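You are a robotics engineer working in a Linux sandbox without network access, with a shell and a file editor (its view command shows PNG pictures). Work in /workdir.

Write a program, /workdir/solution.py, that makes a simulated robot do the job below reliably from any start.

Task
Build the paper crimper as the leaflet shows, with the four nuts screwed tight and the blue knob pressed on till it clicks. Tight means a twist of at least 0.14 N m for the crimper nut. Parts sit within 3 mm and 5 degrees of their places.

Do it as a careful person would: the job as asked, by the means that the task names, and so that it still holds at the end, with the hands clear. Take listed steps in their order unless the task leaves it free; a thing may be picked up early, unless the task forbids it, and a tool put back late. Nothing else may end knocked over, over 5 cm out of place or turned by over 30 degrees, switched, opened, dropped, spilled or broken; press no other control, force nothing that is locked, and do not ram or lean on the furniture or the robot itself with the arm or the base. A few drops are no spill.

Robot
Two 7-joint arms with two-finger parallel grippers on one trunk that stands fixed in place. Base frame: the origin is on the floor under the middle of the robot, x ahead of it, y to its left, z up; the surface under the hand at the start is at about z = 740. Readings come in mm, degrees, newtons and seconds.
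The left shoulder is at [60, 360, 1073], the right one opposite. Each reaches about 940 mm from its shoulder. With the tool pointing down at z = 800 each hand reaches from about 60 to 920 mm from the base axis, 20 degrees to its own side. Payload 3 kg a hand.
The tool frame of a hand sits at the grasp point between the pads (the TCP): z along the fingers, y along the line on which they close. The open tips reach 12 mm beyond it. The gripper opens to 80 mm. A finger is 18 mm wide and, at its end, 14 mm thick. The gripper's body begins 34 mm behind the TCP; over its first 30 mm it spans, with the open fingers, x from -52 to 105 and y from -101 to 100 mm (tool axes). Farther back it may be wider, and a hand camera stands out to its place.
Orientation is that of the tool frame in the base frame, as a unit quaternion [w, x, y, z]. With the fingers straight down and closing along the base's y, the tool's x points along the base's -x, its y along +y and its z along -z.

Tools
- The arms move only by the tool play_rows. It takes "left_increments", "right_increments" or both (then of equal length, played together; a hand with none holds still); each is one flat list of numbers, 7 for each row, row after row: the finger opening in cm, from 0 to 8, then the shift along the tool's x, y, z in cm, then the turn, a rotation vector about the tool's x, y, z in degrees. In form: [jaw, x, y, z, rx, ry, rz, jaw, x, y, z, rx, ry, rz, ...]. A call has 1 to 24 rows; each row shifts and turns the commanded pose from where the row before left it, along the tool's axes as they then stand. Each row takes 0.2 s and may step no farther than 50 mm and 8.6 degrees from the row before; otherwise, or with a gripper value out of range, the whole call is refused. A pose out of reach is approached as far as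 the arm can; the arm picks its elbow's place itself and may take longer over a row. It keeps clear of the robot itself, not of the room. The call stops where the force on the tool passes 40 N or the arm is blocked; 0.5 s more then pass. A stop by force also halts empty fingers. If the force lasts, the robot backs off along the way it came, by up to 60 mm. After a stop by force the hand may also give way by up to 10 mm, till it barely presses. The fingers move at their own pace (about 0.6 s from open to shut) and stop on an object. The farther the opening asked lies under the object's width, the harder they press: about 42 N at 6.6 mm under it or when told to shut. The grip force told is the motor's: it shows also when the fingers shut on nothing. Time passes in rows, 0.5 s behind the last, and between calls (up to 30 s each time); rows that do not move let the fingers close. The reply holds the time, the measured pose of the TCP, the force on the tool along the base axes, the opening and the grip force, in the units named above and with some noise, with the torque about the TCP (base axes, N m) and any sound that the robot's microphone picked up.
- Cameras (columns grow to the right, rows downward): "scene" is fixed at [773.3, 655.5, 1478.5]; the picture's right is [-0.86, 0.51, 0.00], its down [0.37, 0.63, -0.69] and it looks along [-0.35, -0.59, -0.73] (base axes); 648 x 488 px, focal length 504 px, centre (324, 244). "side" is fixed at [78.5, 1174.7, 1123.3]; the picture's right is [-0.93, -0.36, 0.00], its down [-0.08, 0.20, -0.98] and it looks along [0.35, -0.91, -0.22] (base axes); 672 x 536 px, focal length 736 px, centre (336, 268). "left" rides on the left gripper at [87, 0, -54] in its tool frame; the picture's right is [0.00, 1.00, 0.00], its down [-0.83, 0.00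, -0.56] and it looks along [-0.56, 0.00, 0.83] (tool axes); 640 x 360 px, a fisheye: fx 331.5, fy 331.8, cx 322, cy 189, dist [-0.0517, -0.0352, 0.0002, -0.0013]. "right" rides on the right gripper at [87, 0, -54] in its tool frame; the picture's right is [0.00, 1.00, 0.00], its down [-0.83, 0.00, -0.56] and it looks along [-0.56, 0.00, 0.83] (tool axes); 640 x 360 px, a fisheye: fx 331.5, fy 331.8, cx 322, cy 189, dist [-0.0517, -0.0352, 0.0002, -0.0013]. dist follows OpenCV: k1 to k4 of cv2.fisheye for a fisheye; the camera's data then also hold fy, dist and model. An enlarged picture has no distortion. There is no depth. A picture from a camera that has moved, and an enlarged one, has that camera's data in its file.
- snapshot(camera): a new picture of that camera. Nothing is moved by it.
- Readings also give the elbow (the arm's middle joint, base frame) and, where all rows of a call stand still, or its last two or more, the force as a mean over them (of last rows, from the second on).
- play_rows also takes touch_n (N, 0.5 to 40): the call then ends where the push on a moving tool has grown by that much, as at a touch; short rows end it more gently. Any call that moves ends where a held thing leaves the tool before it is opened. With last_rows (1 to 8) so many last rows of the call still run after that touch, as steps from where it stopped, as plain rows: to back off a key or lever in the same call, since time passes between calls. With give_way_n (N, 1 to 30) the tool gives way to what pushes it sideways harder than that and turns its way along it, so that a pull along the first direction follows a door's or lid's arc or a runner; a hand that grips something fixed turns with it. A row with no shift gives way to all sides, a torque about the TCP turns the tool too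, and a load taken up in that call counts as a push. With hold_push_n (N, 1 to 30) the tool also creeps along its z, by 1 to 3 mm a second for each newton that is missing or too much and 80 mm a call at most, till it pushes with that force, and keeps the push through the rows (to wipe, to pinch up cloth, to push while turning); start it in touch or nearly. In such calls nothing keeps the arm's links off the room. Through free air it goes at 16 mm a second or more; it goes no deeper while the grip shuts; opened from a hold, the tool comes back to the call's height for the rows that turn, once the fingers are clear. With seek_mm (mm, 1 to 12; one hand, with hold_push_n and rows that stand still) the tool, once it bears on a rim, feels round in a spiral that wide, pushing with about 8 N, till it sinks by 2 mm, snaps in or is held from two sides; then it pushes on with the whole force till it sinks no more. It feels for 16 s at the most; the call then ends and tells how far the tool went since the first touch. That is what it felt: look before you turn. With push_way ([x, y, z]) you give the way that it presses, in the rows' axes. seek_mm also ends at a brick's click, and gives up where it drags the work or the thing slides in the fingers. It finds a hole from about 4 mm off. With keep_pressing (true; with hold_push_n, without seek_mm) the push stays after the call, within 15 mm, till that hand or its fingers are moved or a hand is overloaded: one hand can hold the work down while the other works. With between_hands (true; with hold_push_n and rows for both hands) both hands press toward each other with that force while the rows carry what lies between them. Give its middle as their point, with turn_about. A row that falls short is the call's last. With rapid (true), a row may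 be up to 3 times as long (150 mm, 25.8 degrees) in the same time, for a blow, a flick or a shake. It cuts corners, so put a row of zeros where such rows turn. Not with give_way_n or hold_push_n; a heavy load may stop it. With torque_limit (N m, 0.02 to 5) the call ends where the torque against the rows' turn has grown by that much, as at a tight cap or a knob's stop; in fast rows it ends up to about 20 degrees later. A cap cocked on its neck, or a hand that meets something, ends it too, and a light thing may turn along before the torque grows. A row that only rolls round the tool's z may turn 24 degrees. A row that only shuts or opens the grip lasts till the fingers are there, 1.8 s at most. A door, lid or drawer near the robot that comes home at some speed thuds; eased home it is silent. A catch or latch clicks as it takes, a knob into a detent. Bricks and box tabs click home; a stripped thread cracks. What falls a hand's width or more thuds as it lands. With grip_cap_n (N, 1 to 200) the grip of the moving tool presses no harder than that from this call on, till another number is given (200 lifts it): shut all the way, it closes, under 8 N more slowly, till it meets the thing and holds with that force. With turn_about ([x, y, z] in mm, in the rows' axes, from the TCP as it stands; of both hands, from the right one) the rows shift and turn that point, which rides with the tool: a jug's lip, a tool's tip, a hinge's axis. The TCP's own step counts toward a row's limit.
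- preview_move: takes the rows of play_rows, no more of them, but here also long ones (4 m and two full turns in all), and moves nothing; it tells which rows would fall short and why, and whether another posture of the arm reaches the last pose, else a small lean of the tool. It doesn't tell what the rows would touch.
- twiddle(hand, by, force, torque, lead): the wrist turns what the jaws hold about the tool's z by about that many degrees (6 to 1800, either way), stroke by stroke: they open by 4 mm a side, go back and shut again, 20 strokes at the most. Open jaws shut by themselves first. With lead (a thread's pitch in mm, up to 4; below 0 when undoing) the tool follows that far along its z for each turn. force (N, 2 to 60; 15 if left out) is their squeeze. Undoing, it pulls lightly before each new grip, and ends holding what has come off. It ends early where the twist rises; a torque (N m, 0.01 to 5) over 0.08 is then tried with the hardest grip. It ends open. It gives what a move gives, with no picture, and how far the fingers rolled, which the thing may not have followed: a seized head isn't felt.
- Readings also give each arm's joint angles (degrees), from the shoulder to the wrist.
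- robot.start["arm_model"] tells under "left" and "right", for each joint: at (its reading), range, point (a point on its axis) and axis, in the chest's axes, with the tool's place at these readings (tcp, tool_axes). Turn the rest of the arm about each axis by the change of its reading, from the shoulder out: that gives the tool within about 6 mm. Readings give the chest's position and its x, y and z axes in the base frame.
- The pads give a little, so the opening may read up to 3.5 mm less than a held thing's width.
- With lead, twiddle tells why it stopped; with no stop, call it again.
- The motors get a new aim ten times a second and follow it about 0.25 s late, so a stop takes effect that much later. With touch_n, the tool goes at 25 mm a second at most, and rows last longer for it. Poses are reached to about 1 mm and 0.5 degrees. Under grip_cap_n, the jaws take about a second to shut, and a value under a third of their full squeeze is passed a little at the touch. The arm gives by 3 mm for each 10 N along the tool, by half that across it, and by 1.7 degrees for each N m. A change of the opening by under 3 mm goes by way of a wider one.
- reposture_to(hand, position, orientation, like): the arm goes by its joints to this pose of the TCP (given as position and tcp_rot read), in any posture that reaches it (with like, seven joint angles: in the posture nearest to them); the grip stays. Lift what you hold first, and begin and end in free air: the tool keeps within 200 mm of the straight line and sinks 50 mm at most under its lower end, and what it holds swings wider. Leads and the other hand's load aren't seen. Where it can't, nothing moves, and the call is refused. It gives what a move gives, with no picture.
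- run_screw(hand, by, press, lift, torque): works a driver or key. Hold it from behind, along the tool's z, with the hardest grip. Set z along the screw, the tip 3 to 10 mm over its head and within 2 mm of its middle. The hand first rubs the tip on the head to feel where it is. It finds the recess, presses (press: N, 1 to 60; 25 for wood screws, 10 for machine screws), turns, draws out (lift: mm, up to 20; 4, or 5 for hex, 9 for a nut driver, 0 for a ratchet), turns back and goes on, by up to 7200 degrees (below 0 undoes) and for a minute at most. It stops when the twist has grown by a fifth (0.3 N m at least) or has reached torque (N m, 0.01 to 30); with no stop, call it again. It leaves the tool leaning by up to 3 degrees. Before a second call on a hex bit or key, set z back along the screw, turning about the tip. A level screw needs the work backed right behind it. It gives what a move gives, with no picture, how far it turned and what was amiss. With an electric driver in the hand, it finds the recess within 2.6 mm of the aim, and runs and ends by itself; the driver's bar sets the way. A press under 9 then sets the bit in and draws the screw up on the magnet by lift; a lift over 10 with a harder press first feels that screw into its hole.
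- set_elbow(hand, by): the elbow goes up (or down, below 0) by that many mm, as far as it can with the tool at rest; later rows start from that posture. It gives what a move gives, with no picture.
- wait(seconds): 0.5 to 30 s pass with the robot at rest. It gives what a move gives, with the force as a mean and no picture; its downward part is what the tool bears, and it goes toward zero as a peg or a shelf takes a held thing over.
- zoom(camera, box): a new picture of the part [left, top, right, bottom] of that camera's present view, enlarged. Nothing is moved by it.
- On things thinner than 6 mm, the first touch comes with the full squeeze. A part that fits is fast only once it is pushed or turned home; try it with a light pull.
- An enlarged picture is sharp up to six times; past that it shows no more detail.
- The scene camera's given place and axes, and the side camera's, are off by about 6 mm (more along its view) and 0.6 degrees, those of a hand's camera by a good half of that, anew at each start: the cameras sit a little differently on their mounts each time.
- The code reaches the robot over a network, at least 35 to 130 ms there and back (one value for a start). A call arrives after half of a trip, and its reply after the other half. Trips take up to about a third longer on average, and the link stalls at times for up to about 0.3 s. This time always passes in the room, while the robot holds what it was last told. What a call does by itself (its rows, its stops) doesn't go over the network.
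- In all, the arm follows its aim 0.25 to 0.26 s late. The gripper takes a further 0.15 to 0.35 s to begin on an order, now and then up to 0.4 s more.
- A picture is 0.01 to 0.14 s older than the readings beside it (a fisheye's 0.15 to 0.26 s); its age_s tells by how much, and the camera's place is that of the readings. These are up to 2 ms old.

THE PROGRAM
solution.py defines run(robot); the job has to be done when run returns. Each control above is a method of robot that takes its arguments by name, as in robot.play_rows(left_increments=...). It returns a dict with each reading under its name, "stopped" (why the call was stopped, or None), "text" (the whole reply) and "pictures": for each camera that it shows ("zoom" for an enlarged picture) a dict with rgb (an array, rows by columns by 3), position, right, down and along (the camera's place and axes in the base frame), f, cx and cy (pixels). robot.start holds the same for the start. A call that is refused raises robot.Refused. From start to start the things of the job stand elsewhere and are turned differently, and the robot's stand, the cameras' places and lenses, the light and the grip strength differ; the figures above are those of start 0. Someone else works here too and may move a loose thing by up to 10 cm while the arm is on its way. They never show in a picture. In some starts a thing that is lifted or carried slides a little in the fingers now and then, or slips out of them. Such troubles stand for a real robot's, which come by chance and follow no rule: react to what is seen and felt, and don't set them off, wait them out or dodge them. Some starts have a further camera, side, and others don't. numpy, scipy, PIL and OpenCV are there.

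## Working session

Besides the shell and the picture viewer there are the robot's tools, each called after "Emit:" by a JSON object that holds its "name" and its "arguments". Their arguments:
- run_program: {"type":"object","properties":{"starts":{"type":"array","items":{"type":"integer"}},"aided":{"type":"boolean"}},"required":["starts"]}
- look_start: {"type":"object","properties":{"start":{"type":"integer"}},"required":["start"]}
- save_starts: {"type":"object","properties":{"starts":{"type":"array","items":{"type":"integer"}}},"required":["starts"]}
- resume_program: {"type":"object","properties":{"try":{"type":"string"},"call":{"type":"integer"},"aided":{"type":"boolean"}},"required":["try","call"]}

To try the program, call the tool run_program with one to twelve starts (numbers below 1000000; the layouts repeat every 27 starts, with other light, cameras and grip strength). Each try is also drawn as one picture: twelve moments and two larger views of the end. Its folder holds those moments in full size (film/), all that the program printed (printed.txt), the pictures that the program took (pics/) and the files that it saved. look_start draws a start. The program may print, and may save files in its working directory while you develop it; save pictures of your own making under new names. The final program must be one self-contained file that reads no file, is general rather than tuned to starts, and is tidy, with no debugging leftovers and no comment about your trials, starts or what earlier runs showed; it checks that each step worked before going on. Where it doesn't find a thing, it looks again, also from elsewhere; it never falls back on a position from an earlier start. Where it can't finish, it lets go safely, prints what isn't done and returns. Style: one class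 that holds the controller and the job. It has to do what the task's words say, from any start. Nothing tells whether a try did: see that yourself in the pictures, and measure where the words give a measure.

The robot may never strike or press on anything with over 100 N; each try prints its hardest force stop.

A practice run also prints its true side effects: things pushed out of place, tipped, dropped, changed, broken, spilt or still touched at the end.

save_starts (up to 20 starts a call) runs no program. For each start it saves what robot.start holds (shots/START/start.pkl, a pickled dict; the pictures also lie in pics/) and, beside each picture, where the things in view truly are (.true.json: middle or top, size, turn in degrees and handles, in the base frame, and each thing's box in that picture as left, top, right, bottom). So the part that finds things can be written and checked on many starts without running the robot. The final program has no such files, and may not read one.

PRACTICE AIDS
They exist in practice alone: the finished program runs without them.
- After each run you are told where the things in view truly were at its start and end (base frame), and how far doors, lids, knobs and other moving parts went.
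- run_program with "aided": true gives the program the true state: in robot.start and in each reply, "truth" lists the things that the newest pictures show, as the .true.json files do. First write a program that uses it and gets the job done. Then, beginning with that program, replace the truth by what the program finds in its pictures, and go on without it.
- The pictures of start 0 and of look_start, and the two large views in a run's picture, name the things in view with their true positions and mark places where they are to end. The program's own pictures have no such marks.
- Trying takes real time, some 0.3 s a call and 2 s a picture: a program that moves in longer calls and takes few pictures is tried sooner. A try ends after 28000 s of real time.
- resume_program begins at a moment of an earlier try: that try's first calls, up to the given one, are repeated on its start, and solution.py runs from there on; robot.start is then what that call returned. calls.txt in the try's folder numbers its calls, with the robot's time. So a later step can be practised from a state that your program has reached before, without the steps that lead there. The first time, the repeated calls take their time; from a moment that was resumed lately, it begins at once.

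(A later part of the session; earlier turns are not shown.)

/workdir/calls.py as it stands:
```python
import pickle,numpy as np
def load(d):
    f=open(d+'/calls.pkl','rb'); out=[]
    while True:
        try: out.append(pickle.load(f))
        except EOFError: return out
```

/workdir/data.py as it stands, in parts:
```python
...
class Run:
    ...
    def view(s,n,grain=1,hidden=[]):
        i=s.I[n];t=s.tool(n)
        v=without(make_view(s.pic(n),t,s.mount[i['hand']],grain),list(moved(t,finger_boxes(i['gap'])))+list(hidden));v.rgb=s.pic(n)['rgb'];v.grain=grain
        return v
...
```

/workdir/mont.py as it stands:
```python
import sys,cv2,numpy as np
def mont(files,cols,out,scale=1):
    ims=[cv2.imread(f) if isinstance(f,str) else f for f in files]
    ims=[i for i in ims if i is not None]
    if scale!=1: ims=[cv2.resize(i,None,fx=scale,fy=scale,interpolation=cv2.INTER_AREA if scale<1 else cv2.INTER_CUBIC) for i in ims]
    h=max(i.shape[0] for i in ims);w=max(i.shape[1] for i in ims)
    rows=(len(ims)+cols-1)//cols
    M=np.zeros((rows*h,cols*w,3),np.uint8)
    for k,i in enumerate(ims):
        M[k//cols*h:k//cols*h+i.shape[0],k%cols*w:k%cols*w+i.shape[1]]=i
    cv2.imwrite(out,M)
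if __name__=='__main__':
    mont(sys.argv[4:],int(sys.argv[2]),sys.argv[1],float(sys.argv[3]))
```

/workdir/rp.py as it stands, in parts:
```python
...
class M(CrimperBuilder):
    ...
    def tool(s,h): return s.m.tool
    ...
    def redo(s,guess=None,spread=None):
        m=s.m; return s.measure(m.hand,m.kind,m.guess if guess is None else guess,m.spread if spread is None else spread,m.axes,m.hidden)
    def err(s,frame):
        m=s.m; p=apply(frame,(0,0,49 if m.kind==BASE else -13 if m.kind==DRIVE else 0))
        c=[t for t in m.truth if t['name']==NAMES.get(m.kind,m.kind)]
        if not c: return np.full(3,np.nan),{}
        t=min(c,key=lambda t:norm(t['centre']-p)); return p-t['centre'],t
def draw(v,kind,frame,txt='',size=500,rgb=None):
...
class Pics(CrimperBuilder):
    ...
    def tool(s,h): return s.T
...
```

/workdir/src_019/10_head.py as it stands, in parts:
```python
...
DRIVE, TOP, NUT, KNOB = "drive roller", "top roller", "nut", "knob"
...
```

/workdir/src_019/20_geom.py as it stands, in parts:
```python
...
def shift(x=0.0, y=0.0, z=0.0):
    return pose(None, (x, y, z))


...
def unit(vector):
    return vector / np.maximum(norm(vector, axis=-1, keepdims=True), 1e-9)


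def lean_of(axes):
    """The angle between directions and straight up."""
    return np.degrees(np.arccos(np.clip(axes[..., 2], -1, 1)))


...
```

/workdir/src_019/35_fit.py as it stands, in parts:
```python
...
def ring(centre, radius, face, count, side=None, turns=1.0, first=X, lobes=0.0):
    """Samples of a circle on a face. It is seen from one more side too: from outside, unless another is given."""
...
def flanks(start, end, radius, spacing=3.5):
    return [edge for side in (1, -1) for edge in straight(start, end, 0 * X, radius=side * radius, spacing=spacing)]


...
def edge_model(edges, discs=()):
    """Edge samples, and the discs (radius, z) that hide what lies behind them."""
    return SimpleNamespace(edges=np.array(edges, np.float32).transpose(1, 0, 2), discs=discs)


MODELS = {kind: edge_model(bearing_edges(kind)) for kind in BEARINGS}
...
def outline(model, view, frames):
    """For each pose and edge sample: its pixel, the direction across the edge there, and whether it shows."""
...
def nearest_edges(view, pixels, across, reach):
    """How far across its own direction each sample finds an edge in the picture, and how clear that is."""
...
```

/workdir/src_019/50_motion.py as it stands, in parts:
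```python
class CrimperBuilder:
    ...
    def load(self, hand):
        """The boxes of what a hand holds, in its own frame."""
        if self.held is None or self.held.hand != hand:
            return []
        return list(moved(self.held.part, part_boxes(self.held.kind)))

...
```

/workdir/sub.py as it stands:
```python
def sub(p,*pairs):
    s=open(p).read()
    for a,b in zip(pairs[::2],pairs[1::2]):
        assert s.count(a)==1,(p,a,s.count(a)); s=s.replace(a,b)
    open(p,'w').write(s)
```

```bash
cd /workdir && cat > t_nut.py <<'EOF'
from rp import *
from multiprocessing import Pool
def one(f):
    m=pickle.load(open(f,'rb'))
    if tuple(m['spread'])!=(2,0.3,1,0.4,2.5,0.4) or m['kind']!=NUT: return None
    s=M(f); m=s.m; tool=m.tool
    first=s.redo(); wide=s.redo(spread=(4,.3,3,.4,6,.4))
    R=tool[:3,:3]
    return f[5:],first.score,s.err(first.frame)[0]@R,wide.score,s.err(wide.frame)[0]@R,s.err(m.guess)[0]@R,lean_of(wide.frame[:3,2]),s.err(m.guess)[1].get('tilt'),lean_of(-tool[:3,2])
if __name__=='__main__':
    with Pool(2) as p: R=[r for r in p.map(one,sorted(glob.glob('runs/019_*/m*.pkl')),chunksize=20) if r]
    for r in R: print(r[0],'%.2f'%r[1],r[2],'| %.2f'%r[3],r[4],'| guess',r[5],'lean %.1f %s tool %.0f'%r[6:])
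    for k in (2,4,5): print(np.median([r[k] for r in R],0),np.std([r[k] for r in R],0))
EOF
time OMP_NUM_THREADS=1 python t_nut.py
```

```text
019_start15/m0567.pkl 0.62 [-0.5 -0.1  0.2] | 0.74 [-1.8 -0.   0.9] | guess [ 0.9 -0.1 -0.8] lean 0.6 1 tool 0
019_start15/m0578.pkl 0.73 [-1.5  0.2  1.3] | 0.74 [-1.4  0.2  1.3] | guess [-1.4  0.2  1.3] lean 0.8 1 tool 1
019_start15/m0673.pkl 0.71 [-0.3 -0.4  0.7] | 0.79 [-0.7 -0.4  1. ] | guess [ 0.4 -0.6 -0.1] lean 0.3 1 tool 0
019_start15/m0792.pkl 0.80 [-0.5 -0.3  0.6] | 0.85 [-0.7 -0.3  0.7] | guess [ 0.4 -0.   0.1] lean 0.2 1 tool 0
019_start15/m0895.pkl 0.67 [-0.6 -0.3 -0.3] | 0.69 [-1.3 -0.3  0.2] | guess [ 0.1 -0.  -0.8] lean 0.7 1 tool 15
019_start2/m0520.pkl 0.72 [-0.2 -0.2  0.1] | 0.72 [-0.2 -0.2  0.1] | guess [-0.1 -0.5  0.2] lean 0.8 1 tool 15
019_start2/m0622.pkl 0.75 [-1.1 -0.1 -0.3] | 0.81 [-1.5 -0.1 -0. ] | guess [ 0.  -0.3 -0.9] lean 0.1 1 tool 0
019_start2/m0735.pkl 0.69 [-0.9  0.5  0.6] | 0.73 [-1.4  0.5  0.9] | guess [ 0.1  0.2 -0. ] lean 0.3 1 tool 0
019_start2/m0845.pkl 0.72 [ 0.1 -0.1  0.2] | 0.75 [-0.1 -0.1  0.4] | guess [ 0.9  0.1 -0. ] lean 0.3 0 tool 15
019_start24/m0515.pkl 0.60 [-0.8 -0.3  0.9] | 0.70 [-1.4 -0.2  1.2] | guess [ 0.6 -0.3  0.2] lean 0.5 2 tool 0
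019_start24/m0526.pkl 0.72 [-1.7 -0.1  0.7] | 0.74 [-1.7 -0.1  0.6] | guess [-1.6 -0.1  0.6] lean 0.5 1 tool 0
019_start24/m0623.pkl 0.74 [-1.   0.4  0.5] | 0.76 [-1.2  0.4  0.6] | guess [-0.3  0.4  0.2] lean 1.1 1 tool 0
019_start24/m0717.pkl 0.74 [-1.   0.5  0.8] | 0.76 [-1.   0.5  0.9] | guess [-0.3  0.5  0.4] lean 0.3 1 tool 0
019_start24/m0817.pkl 0.67 [ 0.4  0.3 -0.2] | 0.75 [-0.7  0.3  0.4] | guess [ 1.3  0.3 -1. ] lean 0.1 1 tool 0
019_start24/m0827.pkl 0.73 [-0.8  0.1  0.6] | 0.76 [-1.1  0.1  0.8] | guess [-0.   0.1  0.2] lean 0.8 0 tool 1
019_start32/m0500.pkl 0.69 [-1.   0.3  0.5] | 0.73 [-1.3  0.3  0.7] | guess [-0.2  0.3 -0.2] lean 0.1 0 tool 0
019_start32/m0585.pkl 0.77 [-0.8  0.5  0.8] | 0.78 [-0.9  0.5  0.9] | guess [-0.5  0.6  0.4] lean 0.5 1 tool 0
019_start32/m0674.pkl 0.76 [-0.6  0.   0.6] | 0.77 [-0.7  0.   0.7] | guess [-1.5  0.1 -0. ] lean 0.5 0 tool 0
019_start32/m0765.pkl 0.65 [-0.3  0.5  0.6] | 0.76 [-1.3  0.5  1.3] | guess [-0.2  0.6 -0.6] lean 2.7 2 tool 1
019_start37/m0515.pkl 0.81 [1.  0.8 0.4] | 0.81 [0.9 0.8 0.5] | guess [1.1 0.7 0.5] lean 0.6 2 tool 15
019_start37/m0609.pkl 0.74 [-0.3  0.2  0.6] | 0.81 [-0.7  0.2  0.9] | guess [ 0.7  0.1 -0.3] lean 0.7 1 tool 0
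019_start37/m0712.pkl 0.67 [-1.3  0.4  1. ] | 0.71 [-1.5  0.4  1.2] | guess [-0.1  0.4  0.5] lean 0.7 1 tool 15
019_start37/m0837.pkl 0.80 [-0.8  0.2  0.9] | 0.82 [-0.9  0.2  0.9] | guess [0.2 0.1 0.9] lean 0.4 0 tool 0
019_start40/m0524.pkl 0.77 [-0.2 -0.2  0.3] | 0.81 [-0.5 -0.2  0.5] | guess [ 0.4 -0.2 -0.5] lean 0.2 1 tool 0
019_start40/m0610.pkl 0.68 [-1.3 -0.4  0.3] | 0.75 [-1.7 -0.4  0.6] | guess [-0.1 -0.4 -0.4] lean 1.0 2 tool 0
019_start40/m0721.pkl 0.74 [-1.4  0.4  0.6] | 0.78 [-1.6  0.4  0.7] | guess [-1.2  0.5 -0.8] lean 0.8 0 tool 0
019_start40/m0815.pkl 0.76 [-0.   0.   0.8] | 0.79 [-0.1  0.   0.8] | guess [-0.2  0.1  0.4] lean 1.6 1 tool 0
019_start44/m0943.pkl 0.55 [-0.2  0.4  0.3] | 0.57 [-0.7  0.4  0.6] | guess [ 0.2  0.1 -0.1] lean 1.0 1 tool 15
019_start44/m0954.pkl 0.70 [-0.9  0.5  0.3] | 0.71 [-0.9  0.5  0.3] | guess [-1.3  0.4  0.5] lean 2.7 2 tool 14
019_start44/m1061.pkl 0.57 [0.3 0.  0.2] | 0.66 [-1.3  0.1  1.2] | guess [ 0.8 -0.3 -0.4] lean 2.6 3 tool 0
019_start44/m1072.pkl 0.75 [-1.2  0.9  0.9] | 0.75 [-1.   0.9  0.8] | guess [-1.3  0.9  1. ] lean 0.3 2 tool 2
019_start44/m1184.pkl 0.61 [-0.5 -0.2  0.3] | 0.68 [-1.4 -0.1  0.9] | guess [-0.  -0.5 -0.5] lean 0.3 1 tool 0
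019_start44/m1272.pkl 0.62 [-0.8  0.4  0.8] | 0.73 [-1.6  0.4  1.4] | guess [ 0.2  0.1 -0.1] lean 1.2 1 tool 0
019_start44/m1283.pkl 0.82 [-1.   0.9  1.4] | 0.82 [-0.9  0.9  1.3] | guess [-1.2  0.8  1.6] lean 0.7 1 tool 1
019_start45/m0515.pkl 0.77 [-0.   0.1  0.2] | 0.79 [-0.3  0.1  0.3] | guess [ 1.1  0.1 -0.3] lean 0.9 1 tool 0
019_start45/m0613.pkl 0.75 [-0.4  0.3 -0.5] | 0.75 [-0.6  0.3 -0.4] | guess [ 0.3  0.4 -0.6] lean 0.3 1 tool 0
019_start45/m0707.pkl 0.58 [0.2 0.5 0.3] | 0.63 [-0.8  0.5  0.9] | guess [ 0.3  0.3 -0.5] lean 1.9 1 tool 14
019_start45/m0718.pkl 0.73 [-1.  -0.2  0.2] | 0.71 [-0.8 -0.2  0. ] | guess [-1.3 -0.2  0.4] lean 0.4 1 tool 17
019_start45/m0829.pkl 0.79 [-0.1  0.   0.2] | 0.82 [-0.2  0.   0.2] | guess [-0.4  0.1 -0.3] lean 0.9 0 tool 30
019_start45/m0839.pkl 0.77 [-0.2 -0.1 -0. ] | 0.78 [-0.1 -0.1 -0.1] | guess [-0.  -0.1 -0.1] lean 0.3 1 tool 31
019_start6/m0506.pkl 0.78 [-0.7 -0.6  0.5] | 0.83 [-0.8 -0.6  0.6] | guess [ 0.2 -0.5 -0. ] lean 0.6 0 tool 0
019_start6/m0593.pkl 0.71 [-1.1  0.3  0.2] | 0.78 [-1.3  0.3  0.3] | guess [-0.9  0.3 -0.7] lean 0.9 2 tool 0
019_start6/m0689.pkl 0.76 [-0.3  0.3  0.5] | 0.78 [-0.6  0.3  0.7] | guess [ 0.7  0.3 -0.2] lean 1.2 2 tool 0
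019_start6/m0803.pkl 0.72 [-1.1 -0.2  0.5] | 0.79 [-1.4 -0.2  0.7] | guess [ 0.1 -0.2 -0.1] lean 0.4 1 tool 0
019_start7/m0495.pkl 0.58 [0.  0.1 0.8] | 0.71 [-0.8  0.   1.4] | guess [ 1.   0.1 -0.4] lean 0.6 0 tool 15
019_start7/m0506.pkl 0.74 [-1.4  0.3  0.6] | 0.74 [-1.3  0.3  0.5] | guess [-1.4  0.3  0.6] lean 0.4 0 tool 15
019_start7/m0625.pkl 0.67 [-0.6  0.4  1.1] | 0.77 [-1.2  0.4  1.5] | guess [0.6 0.4 0.5] lean 1.2 1 tool 0
019_start7/m0717.pkl 0.73 [-0.5 -0.2  0.4] | 0.79 [-0.8 -0.2  0.6] | guess [ 0.2 -0.3 -0.2] lean 0.6 0 tool 0
019_start7/m0806.pkl 0.70 [-0.6  0.3  0.4] | 0.74 [-1.   0.3  0.7] | guess [ 0.1  0.2 -0.3] lean 1.2 1 tool 15
[-0.6  0.2  0.5] [0.5 0.3 0.4]
[-0.9  0.2  0.7] [0.5 0.3 0.4]
[ 0.1  0.1 -0.1] [0.8 0.3 0.6]
real	0m13.692s
user	0m16.930s
sys	0m0.490s
```

```bash
cd /workdir && cat > t_nut2.py <<'EOF'
from rp import *
from multiprocessing import Pool
def model(r1,r2,r3,top=7.5,hole=3.15):
    return edge_model(
    ring(top * Z, r1, Z, 44) + ring(-2.5 * Z, r2, -Z, 32) + ring(-7.5 * Z, 7, -Z, 24)
    + ring(top * Z, hole, Z, 20, side=Z) + ring(-7.5 * Z, 3.15, -Z, 20, side=-Z)
    + flanks(-2.5 * Z, 7.5 * Z, r3, spacing=1.5) + flanks(-7.5 * Z, -2.5 * Z, 7, spacing=1.2), [(11, -2.5)])
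V=[(10.95,10.95,11),(10.8,10.8,10.85),(10.8,10.8,11),(10.95,10.95,10.8),(10.65,10.65,10.8),(10.8,10.95,11)]
def one(f):
    m=pickle.load(open(f,'rb'))
    if m['kind']!=NUT: return None
    sp=tuple(m['spread']); cls='held' if sp==(2,0.3,1,0.4,2.5,0.4) else 'table' if sp==(1.5,1.5,.7,1,1,2) else None
    if not cls: return None
    s=M(f); m=s.m; R=m.tool[:3,:3]; out=[]
    for v in V:
        MODELS[NUT]=model(*v)
        a=s.redo(); b=s.redo(spread=(4,.3,1.5,.4,6,.4)) if cls=='held' else a
        out.append(np.r_[a.score,s.err(a.frame)[0]@R,b.score,s.err(b.frame)[0]@R])
    return cls,np.array(out)
if __name__=='__main__':
    np.set_printoptions(precision=2)
    with Pool(2) as p: R=[r for r in p.map(one,sorted(glob.glob('runs/019_*/m*.pkl')),chunksize=20) if r]
    for cls in ('held','table'):
        A=np.array([r[1] for r in R if r[0]==cls and r[1][0,0]>.4]); print(cls,len(A))
        for i,v in enumerate(V): print(v,np.median(A[:,i],0),np.std(A[:,i,[1,5]],0))
EOF
time OMP_NUM_THREADS=1 python t_nut2.py
```

```text
held 49
(10.95, 10.95, 11) [ 0.73 -0.62  0.16  0.49  0.74 -0.91  0.16  0.67] [0.54 0.51]
(10.8, 10.8, 10.85) [ 0.73 -0.34  0.14  0.31  0.75 -0.61  0.14  0.45] [0.59 0.6 ]
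(10.8, 10.8, 11) [ 0.73 -0.34  0.14  0.31  0.75 -0.61  0.14  0.45] [0.59 0.6 ]
(10.95, 10.95, 10.8) [ 0.73 -0.62  0.16  0.49  0.74 -0.91  0.16  0.67] [0.54 0.51]
(10.65, 10.65, 10.8) [ 0.72 -0.1   0.13  0.18  0.73 -0.23  0.13  0.27] [0.7  0.76]
(10.8, 10.95, 11) [ 0.73 -0.57  0.16  0.43  0.75 -0.77  0.16  0.56] [0.55 0.54]
table 41
(10.95, 10.95, 11) [ 0.78  0.3   0.01 -0.7   0.78  0.3   0.01 -0.7 ] [0.33 0.33]
(10.8, 10.8, 10.85) [ 0.7   0.56  0.02 -1.1   0.7   0.56  0.02 -1.1 ] [0.35 0.35]
(10.8, 10.8, 11) [ 0.75  0.63  0.02 -1.15  0.75  0.63  0.02 -1.15] [0.34 0.34]
(10.95, 10.95, 10.8) [ 0.73  0.23  0.   -0.66  0.73  0.23  0.   -0.66] [0.34 0.34]
(10.65, 10.65, 10.8) [ 0.58  0.81  0.05 -1.4   0.58  0.81  0.05 -1.4 ] [0.39 0.39]
(10.8, 10.95, 11) [ 0.73  0.43  0.01 -0.97  0.73  0.43  0.01 -0.97] [0.34 0.34]
real	1m23.694s
user	2m25.021s
sys	0m0.443s
```

```bash
cd /workdir && cat > t_nut3.py <<'EOF'
from rp import *
from multiprocessing import Pool
groups=[('top',44),('low',32),('skirt',24),('hole',20),('hole2',20),('fl',14),('fl2',8)]
lab=np.concatenate([[i]*n for i,(g,n) in enumerate(groups)])
def one(f):
    m=pickle.load(open(f,'rb'))
    if tuple(m['spread'])!=(2,0.3,1,0.4,2.5,0.4) or m['kind']!=NUT: return None
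    s=M(f); m=s.m
    r=s.redo(spread=(4,.3,3,.4,6,.4)); e=s.err(r.frame)[0]
    sight=unit(r.frame[:3,3]-r.view.camera[:3,3])
    fr=shift(*-sight*(e@sight))@r.frame
    v=r.view; px,ac,sh=outline(MODELS[NUT],v,fr[None]); px,ac,sh=px[0],ac[0],sh[0]
    miss,clear=nearest_edges(v,px,ac,4)
    k=v.lens['f']/norm(fr[:3,3]-v.camera[:3,3])
    out={}
    for i,(g,n) in enumerate(groups):
        sel=(lab==i)&sh&(clear>.5)
        if not sel.any(): continue
        mid=px[lab==i].mean(0)
        for name,side in (('far',-1),('near',1)):
            q=sel&((px[:,1]-mid[1])*side>0)&(abs(ac[:,1])>.7)
            if q.sum()>1: out[g+name]=np.median(miss[q]*np.sign(ac[q,1]))/k
    return out,draw(v,NUT,fr)
if __name__=='__main__':
    with Pool(2) as p: R=[r for r in p.map(one,sorted(glob.glob('runs/019_*/m*.pkl')),chunksize=20) if r]
    for k in sorted({k for r in R for k in r[0]}):
        a=[r[0][k] for r in R if k in r[0]]; print(k,len(a),'%.2f %.2f'%(np.median(a),np.std(a)))
    cv2.imwrite('v/nut.png',np.hstack([R[i][1] for i in (0,13,32)]))
EOF
time OMP_NUM_THREADS=1 python t_nut3.py
```

```text
holefar 49 -0.10 0.13
holenear 49 -0.02 0.09
lowfar 49 -0.01 0.11
skirtfar 42 0.16 0.05
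topfar 49 0.01 0.05
topnear 49 -0.20 0.09
real	0m8.616s
user	0m10.008s
sys	0m0.682s
```

View /workdir/v/nut.png

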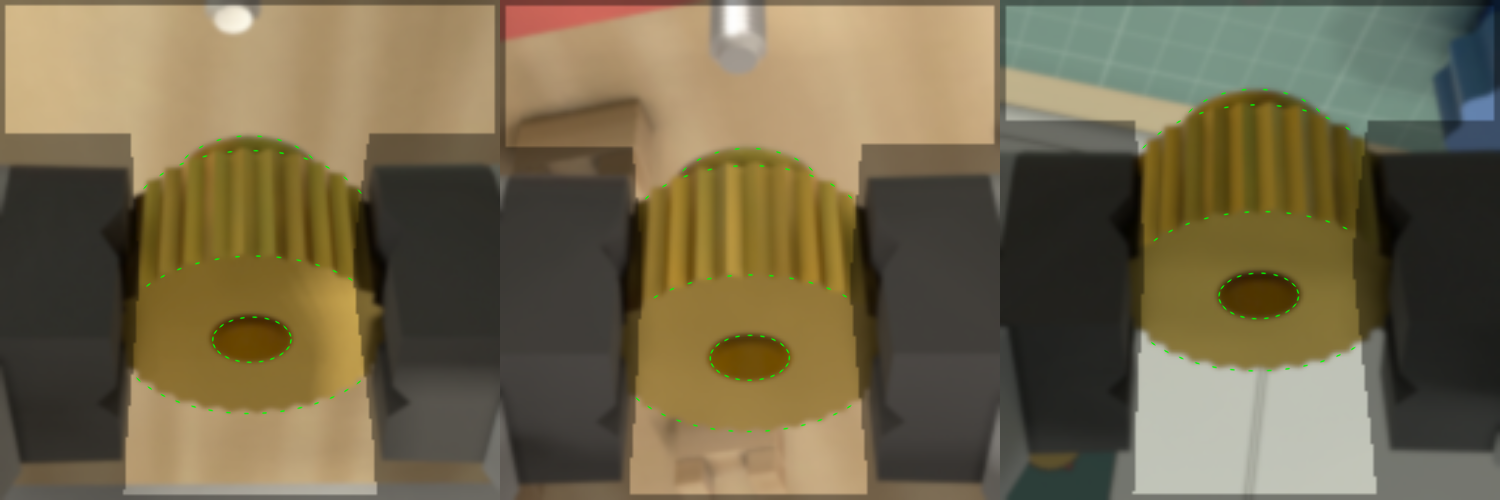

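```bash
cd /workdir && python - <<'EOF'
s=open('t_nut2.py').read()
s=s.replace("def model(r1,r2,r3,top=7.5,hole=3.15):","def model(r1,r2,r3,sk=7,hole=3.15,top=7.5):").replace("ring(-7.5 * Z, 7, -Z, 24)","ring(-7.5 * Z, sk, -Z, 24)")
s=s.replace("V=[(10.95,10.95,11),(10.8,10.8,10.85),(10.8,10.8,11),(10.95,10.95,10.8),(10.65,10.65,10.8),(10.8,10.95,11)]","V=[(10.95,10.95,11,6.7),(10.9,10.9,11,6.7,3.2),(10.85,10.95,11,6.7,3.2),(10.9,10.9,11,6.5,3.2),(10.9,10.9,11,6.7,3.2,7.4)]")
open('t_nut2.py','w').write(s)
EOF
time OMP_NUM_THREADS=1 python t_nut2.py
```

```text
held 49
(10.95, 10.95, 11, 6.7) [ 0.76 -0.17  0.16  0.21  0.76 -0.28  0.16  0.24] [0.45 0.45]
(10.9, 10.9, 11, 6.7, 3.2) [ 0.75 -0.13  0.14  0.19  0.76 -0.25  0.14  0.21] [0.44 0.44]
(10.85, 10.95, 11, 6.7, 3.2) [ 0.75 -0.18  0.15  0.17  0.75 -0.28  0.15  0.19] [0.45 0.45]
(10.9, 10.9, 11, 6.5, 3.2) [ 0.75  0.18  0.14 -0.    0.76  0.21  0.14 -0.08] [0.46 0.47]
(10.9, 10.9, 11, 6.7, 3.2, 7.4) [ 0.76  0.09  0.14 -0.04  0.76  0.05  0.14 -0.08] [0.44 0.44]
table 41
(10.95, 10.95, 11, 6.7) [ 0.78  0.3   0.01 -0.7   0.78  0.3   0.01 -0.7 ] [0.32 0.32]
(10.9, 10.9, 11, 6.7, 3.2) [ 0.76  0.41  0.   -0.84  0.76  0.41  0.   -0.84] [0.33 0.33]
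(10.85, 10.95, 11, 6.7, 3.2) [ 0.74  0.4   0.   -0.86  0.74  0.4   0.   -0.86] [0.33 0.33]
(10.9, 10.9, 11, 6.5, 3.2) [ 0.76  0.42  0.   -0.84  0.76  0.42  0.   -0.84] [0.32 0.32]
(10.9, 10.9, 11, 6.7, 3.2, 7.4) [ 0.75  0.41  0.   -0.92  0.75  0.41  0.   -0.92] [0.32 0.32]
real	0m59.047s
user	1m53.038s
sys	0m0.427s
```

```bash
cd /workdir && python - <<'EOF'
from sub import sub
sub('src/35_fit.py',"ring(-7.5 * Z, 7, -Z, 24)","ring(-7.5 * Z, 6.6, -Z, 24)")
EOF
cat > t_bias.py <<'EOF'
from rp import *
from multiprocessing import Pool
def one(f):
    m=pickle.load(open(f,'rb'))
    if tuple(m['spread'])!=(2,0.3,1,0.4,2.5,0.4): return None
    s=M(f); m=s.m; R=m.tool[:3,:3]; a=s.redo()
    return m.kind+(' long' if m.gap>60 else ''),np.r_[a.score,s.err(a.frame)[0]@R]
if __name__=='__main__':
    np.set_printoptions(precision=2)
    with Pool(2) as p: R=[r for r in p.map(one,sorted(glob.glob('runs/01[89]_*/m*.pkl')),chunksize=20) if r]
    for k in sorted({r[0] for r in R}):
        A=np.array([r[1] for r in R if r[0]==k]); print(k,len(A),np.median(A,0),1.48*np.median(abs(A-np.median(A,0)),0),'low scores',np.sort(A[:,0])[:4])
EOF
time OMP_NUM_THREADS=1 python t_bias.py
```

```text
bearing cap 35 [ 0.7  -0.11 -0.15  0.33] [0.05 0.59 0.15 0.51] low scores [0.24 0.58 0.58 0.61]
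bearing cap long 10 [ 0.73 -0.44  0.13  0.25] [0.04 0.69 0.16 0.56] low scores [0.32 0.67 0.7  0.71]
drive roller 22 [ 0.51 -0.3  -0.12  0.37] [0.07 0.25 0.48 0.42] low scores [0.45 0.46 0.47 0.48]
knob 22 [ 0.76  0.14  0.2  -0.19] [0.05 0.36 0.4  0.38] low scores [0.58 0.65 0.65 0.66]
lower bearing 44 [ 0.79 -0.25  0.03  0.5 ] [0.03 0.39 0.42 0.42] low scores [0.69 0.69 0.71 0.72]
lower bearing long 6 [ 0.79  0.18  0.15 -0.31] [0.06 0.75 0.19 0.15] low scores [0.71 0.72 0.78 0.81]
middle bearing 36 [ 0.73 -0.16 -0.01  0.26] [0.05 0.56 0.37 0.49] low scores [0.5  0.52 0.59 0.61]
middle bearing long 13 [ 0.77 -0.1   0.26  0.19] [0.03 0.45 0.38 0.51] low scores [0.69 0.74 0.75 0.75]
nut 111 [ 0.72  0.29  0.07 -0.05] [0.08 0.63 0.34 0.49] low scores [0.32 0.34 0.5  0.53]
top roller 22 [ 0.45 -0.12 -0.22  0.46] [0.08 0.35 0.18 0.6 ] low scores [0.36 0.36 0.36 0.37]
real	0m31.253s
user	0m57.052s
sys	0m2.088s
```

```bash
cd /workdir && cat > t_tw.py <<'EOF'
from calls import load
import glob,numpy as np
for d in sorted(glob.glob('runs/019_*')):
    C=load(d); seq=[]
    for n,name,k,r in C:
        inc=k.get('left_increments') or k.get('right_increments'); h='left' if 'left_increments' in k else 'right'
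        if name=='play_rows' and len(inc)==14 and abs(inc[6]-2)<.1 and inc[0]==0 and abs(inc[13])<1e-6: seq.append(r[h+'_wrist_torque'][2]); g=r[h+'_grasp_force']
        elif seq: print(d[9:],g,' '.join('%d'%round(100*v) for v in seq)); seq=[]
EOF
python t_tw.py
```

```text
start15 23.2 22 16 24 17 33 27
start15 22.6 22 23 21 19 21 17 14 15 15 13 9 0 10 6 5 3 1 -1 -5 5 17 19 24 25 23
start15 23.1 18 26 22 20 17 14 10 11 12 5 4 4 -2 -2 -7 -4 18 24 26 16 25 28 31
start15 23.1 21 26 22 34
start2 27.8 16 17 9 6 8 4 3 1 3 -3 -7 5 13 18 23 23 18 20 36
start2 28.1 20 20 17 11 14 8 5 5 -2 -1 -1 -8 -13 4 20 19 19 17 22 22 39
start2 28.0 18 15 15 7 4 -1 4 4 -5 -5 -11 1 14 20 23 22 19 37
start2 28.1 0 -11 -11 8 17 24 23 23 26
start24 32.2 8 16 20 20 22 20 20 26 40
start24 32.0 15 7 5 1 -1 -5 -10 -10 7 15 17 25 20 21 22 35
start24 32.4 25 17 17 17 15 15 13 3 1 1 1 0 -6 -4 -11 2 16 23 30 36
start24 32.0 -6 13 17 17 23 24 21 30
start32 30.6 1 -3 -9 -3 17 31 23 17 35
start32 31.0 1 3 -3 1 -2 -6 6 16 16 27 28 37
start32 30.9 11 3 2 4 2 -1 -8 -20 5 19 23 18 24 21 35
start32 30.8 12 5 5 2 2 -4 -7 -11 3 14 15 21 22 24 18 28 38
start37 42.8 7 16 21 16 13 25 20 36 49
start37 43.2 -7 -11 -2 15 17 22 19 17 23 20 26 36
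start37 42.2 17 12 7 3 4 0 -2 -12 3 16 14 23 22 18 19 40
start37 43.2 25 22 23 17 27 26 21 18 18 15 10 3 2 0 -1 -12 -13 0 15 38 51
start40 44.2 19 24 24 23 50
start40 43.9 22 26 21 17 18 21 13 13 11 4 -6 -4 -8 -1 17 30 44 55
start40 44.4 -12 -4 16 15 22 25 22 25 46
start40 44.2 17 24 18 13 12 5 9 2 -3 -15 -11 5 13 23 25 17 43
start44 30.5 18 21 22 19 17 19 20 19 17 15 12 10 10 7 5 0 -5 -1 -7 4 17 27 43 35
start44 31.4 11 4 9 3 1 -2 -1 -4 -8 -7 16 22 26 24 41
start44 31.5 12 18 16 14 23 22 20 22 38
start44 31.3 14 14 7 7 6 2 -3 -2 -6 -7 -3 15 25 18 24 38
start45 26.9 15 12 20 23 16 17 13 11 10 6 2 1 -1 -10 -7 -4 15 21 23 16 35 33
start45 27.0 14 14 20 20 17 19 21 30 23 22
start45 27.7 2 5 -2 -4 -5 -7 -4 12 16 20 20 25 21 20 27 27 31
start45 26.6 11 18 15 20 20 18 22 22 26 36
start6 33.4 3 22 18 19 24 21 27 35
start6 33.0 -1 -5 -10 3 16 27 20 24 44
start6 33.2 10 20 21 21 20 15 29 25 15 20 17 13 10 5 6 2 -4 -2 -9 -9 14 21 40 37
start6 33.0 17 18 20 19 17 18 21 38 39
start7 35.8 22 24 22 21 17 16 14 9 7 6 -1 -6 -8 4 23 41 49
start7 35.9 26 20 22 37
start7 36.2 27 22 45 45
start7 35.5 18 21 28 23 21 38
```

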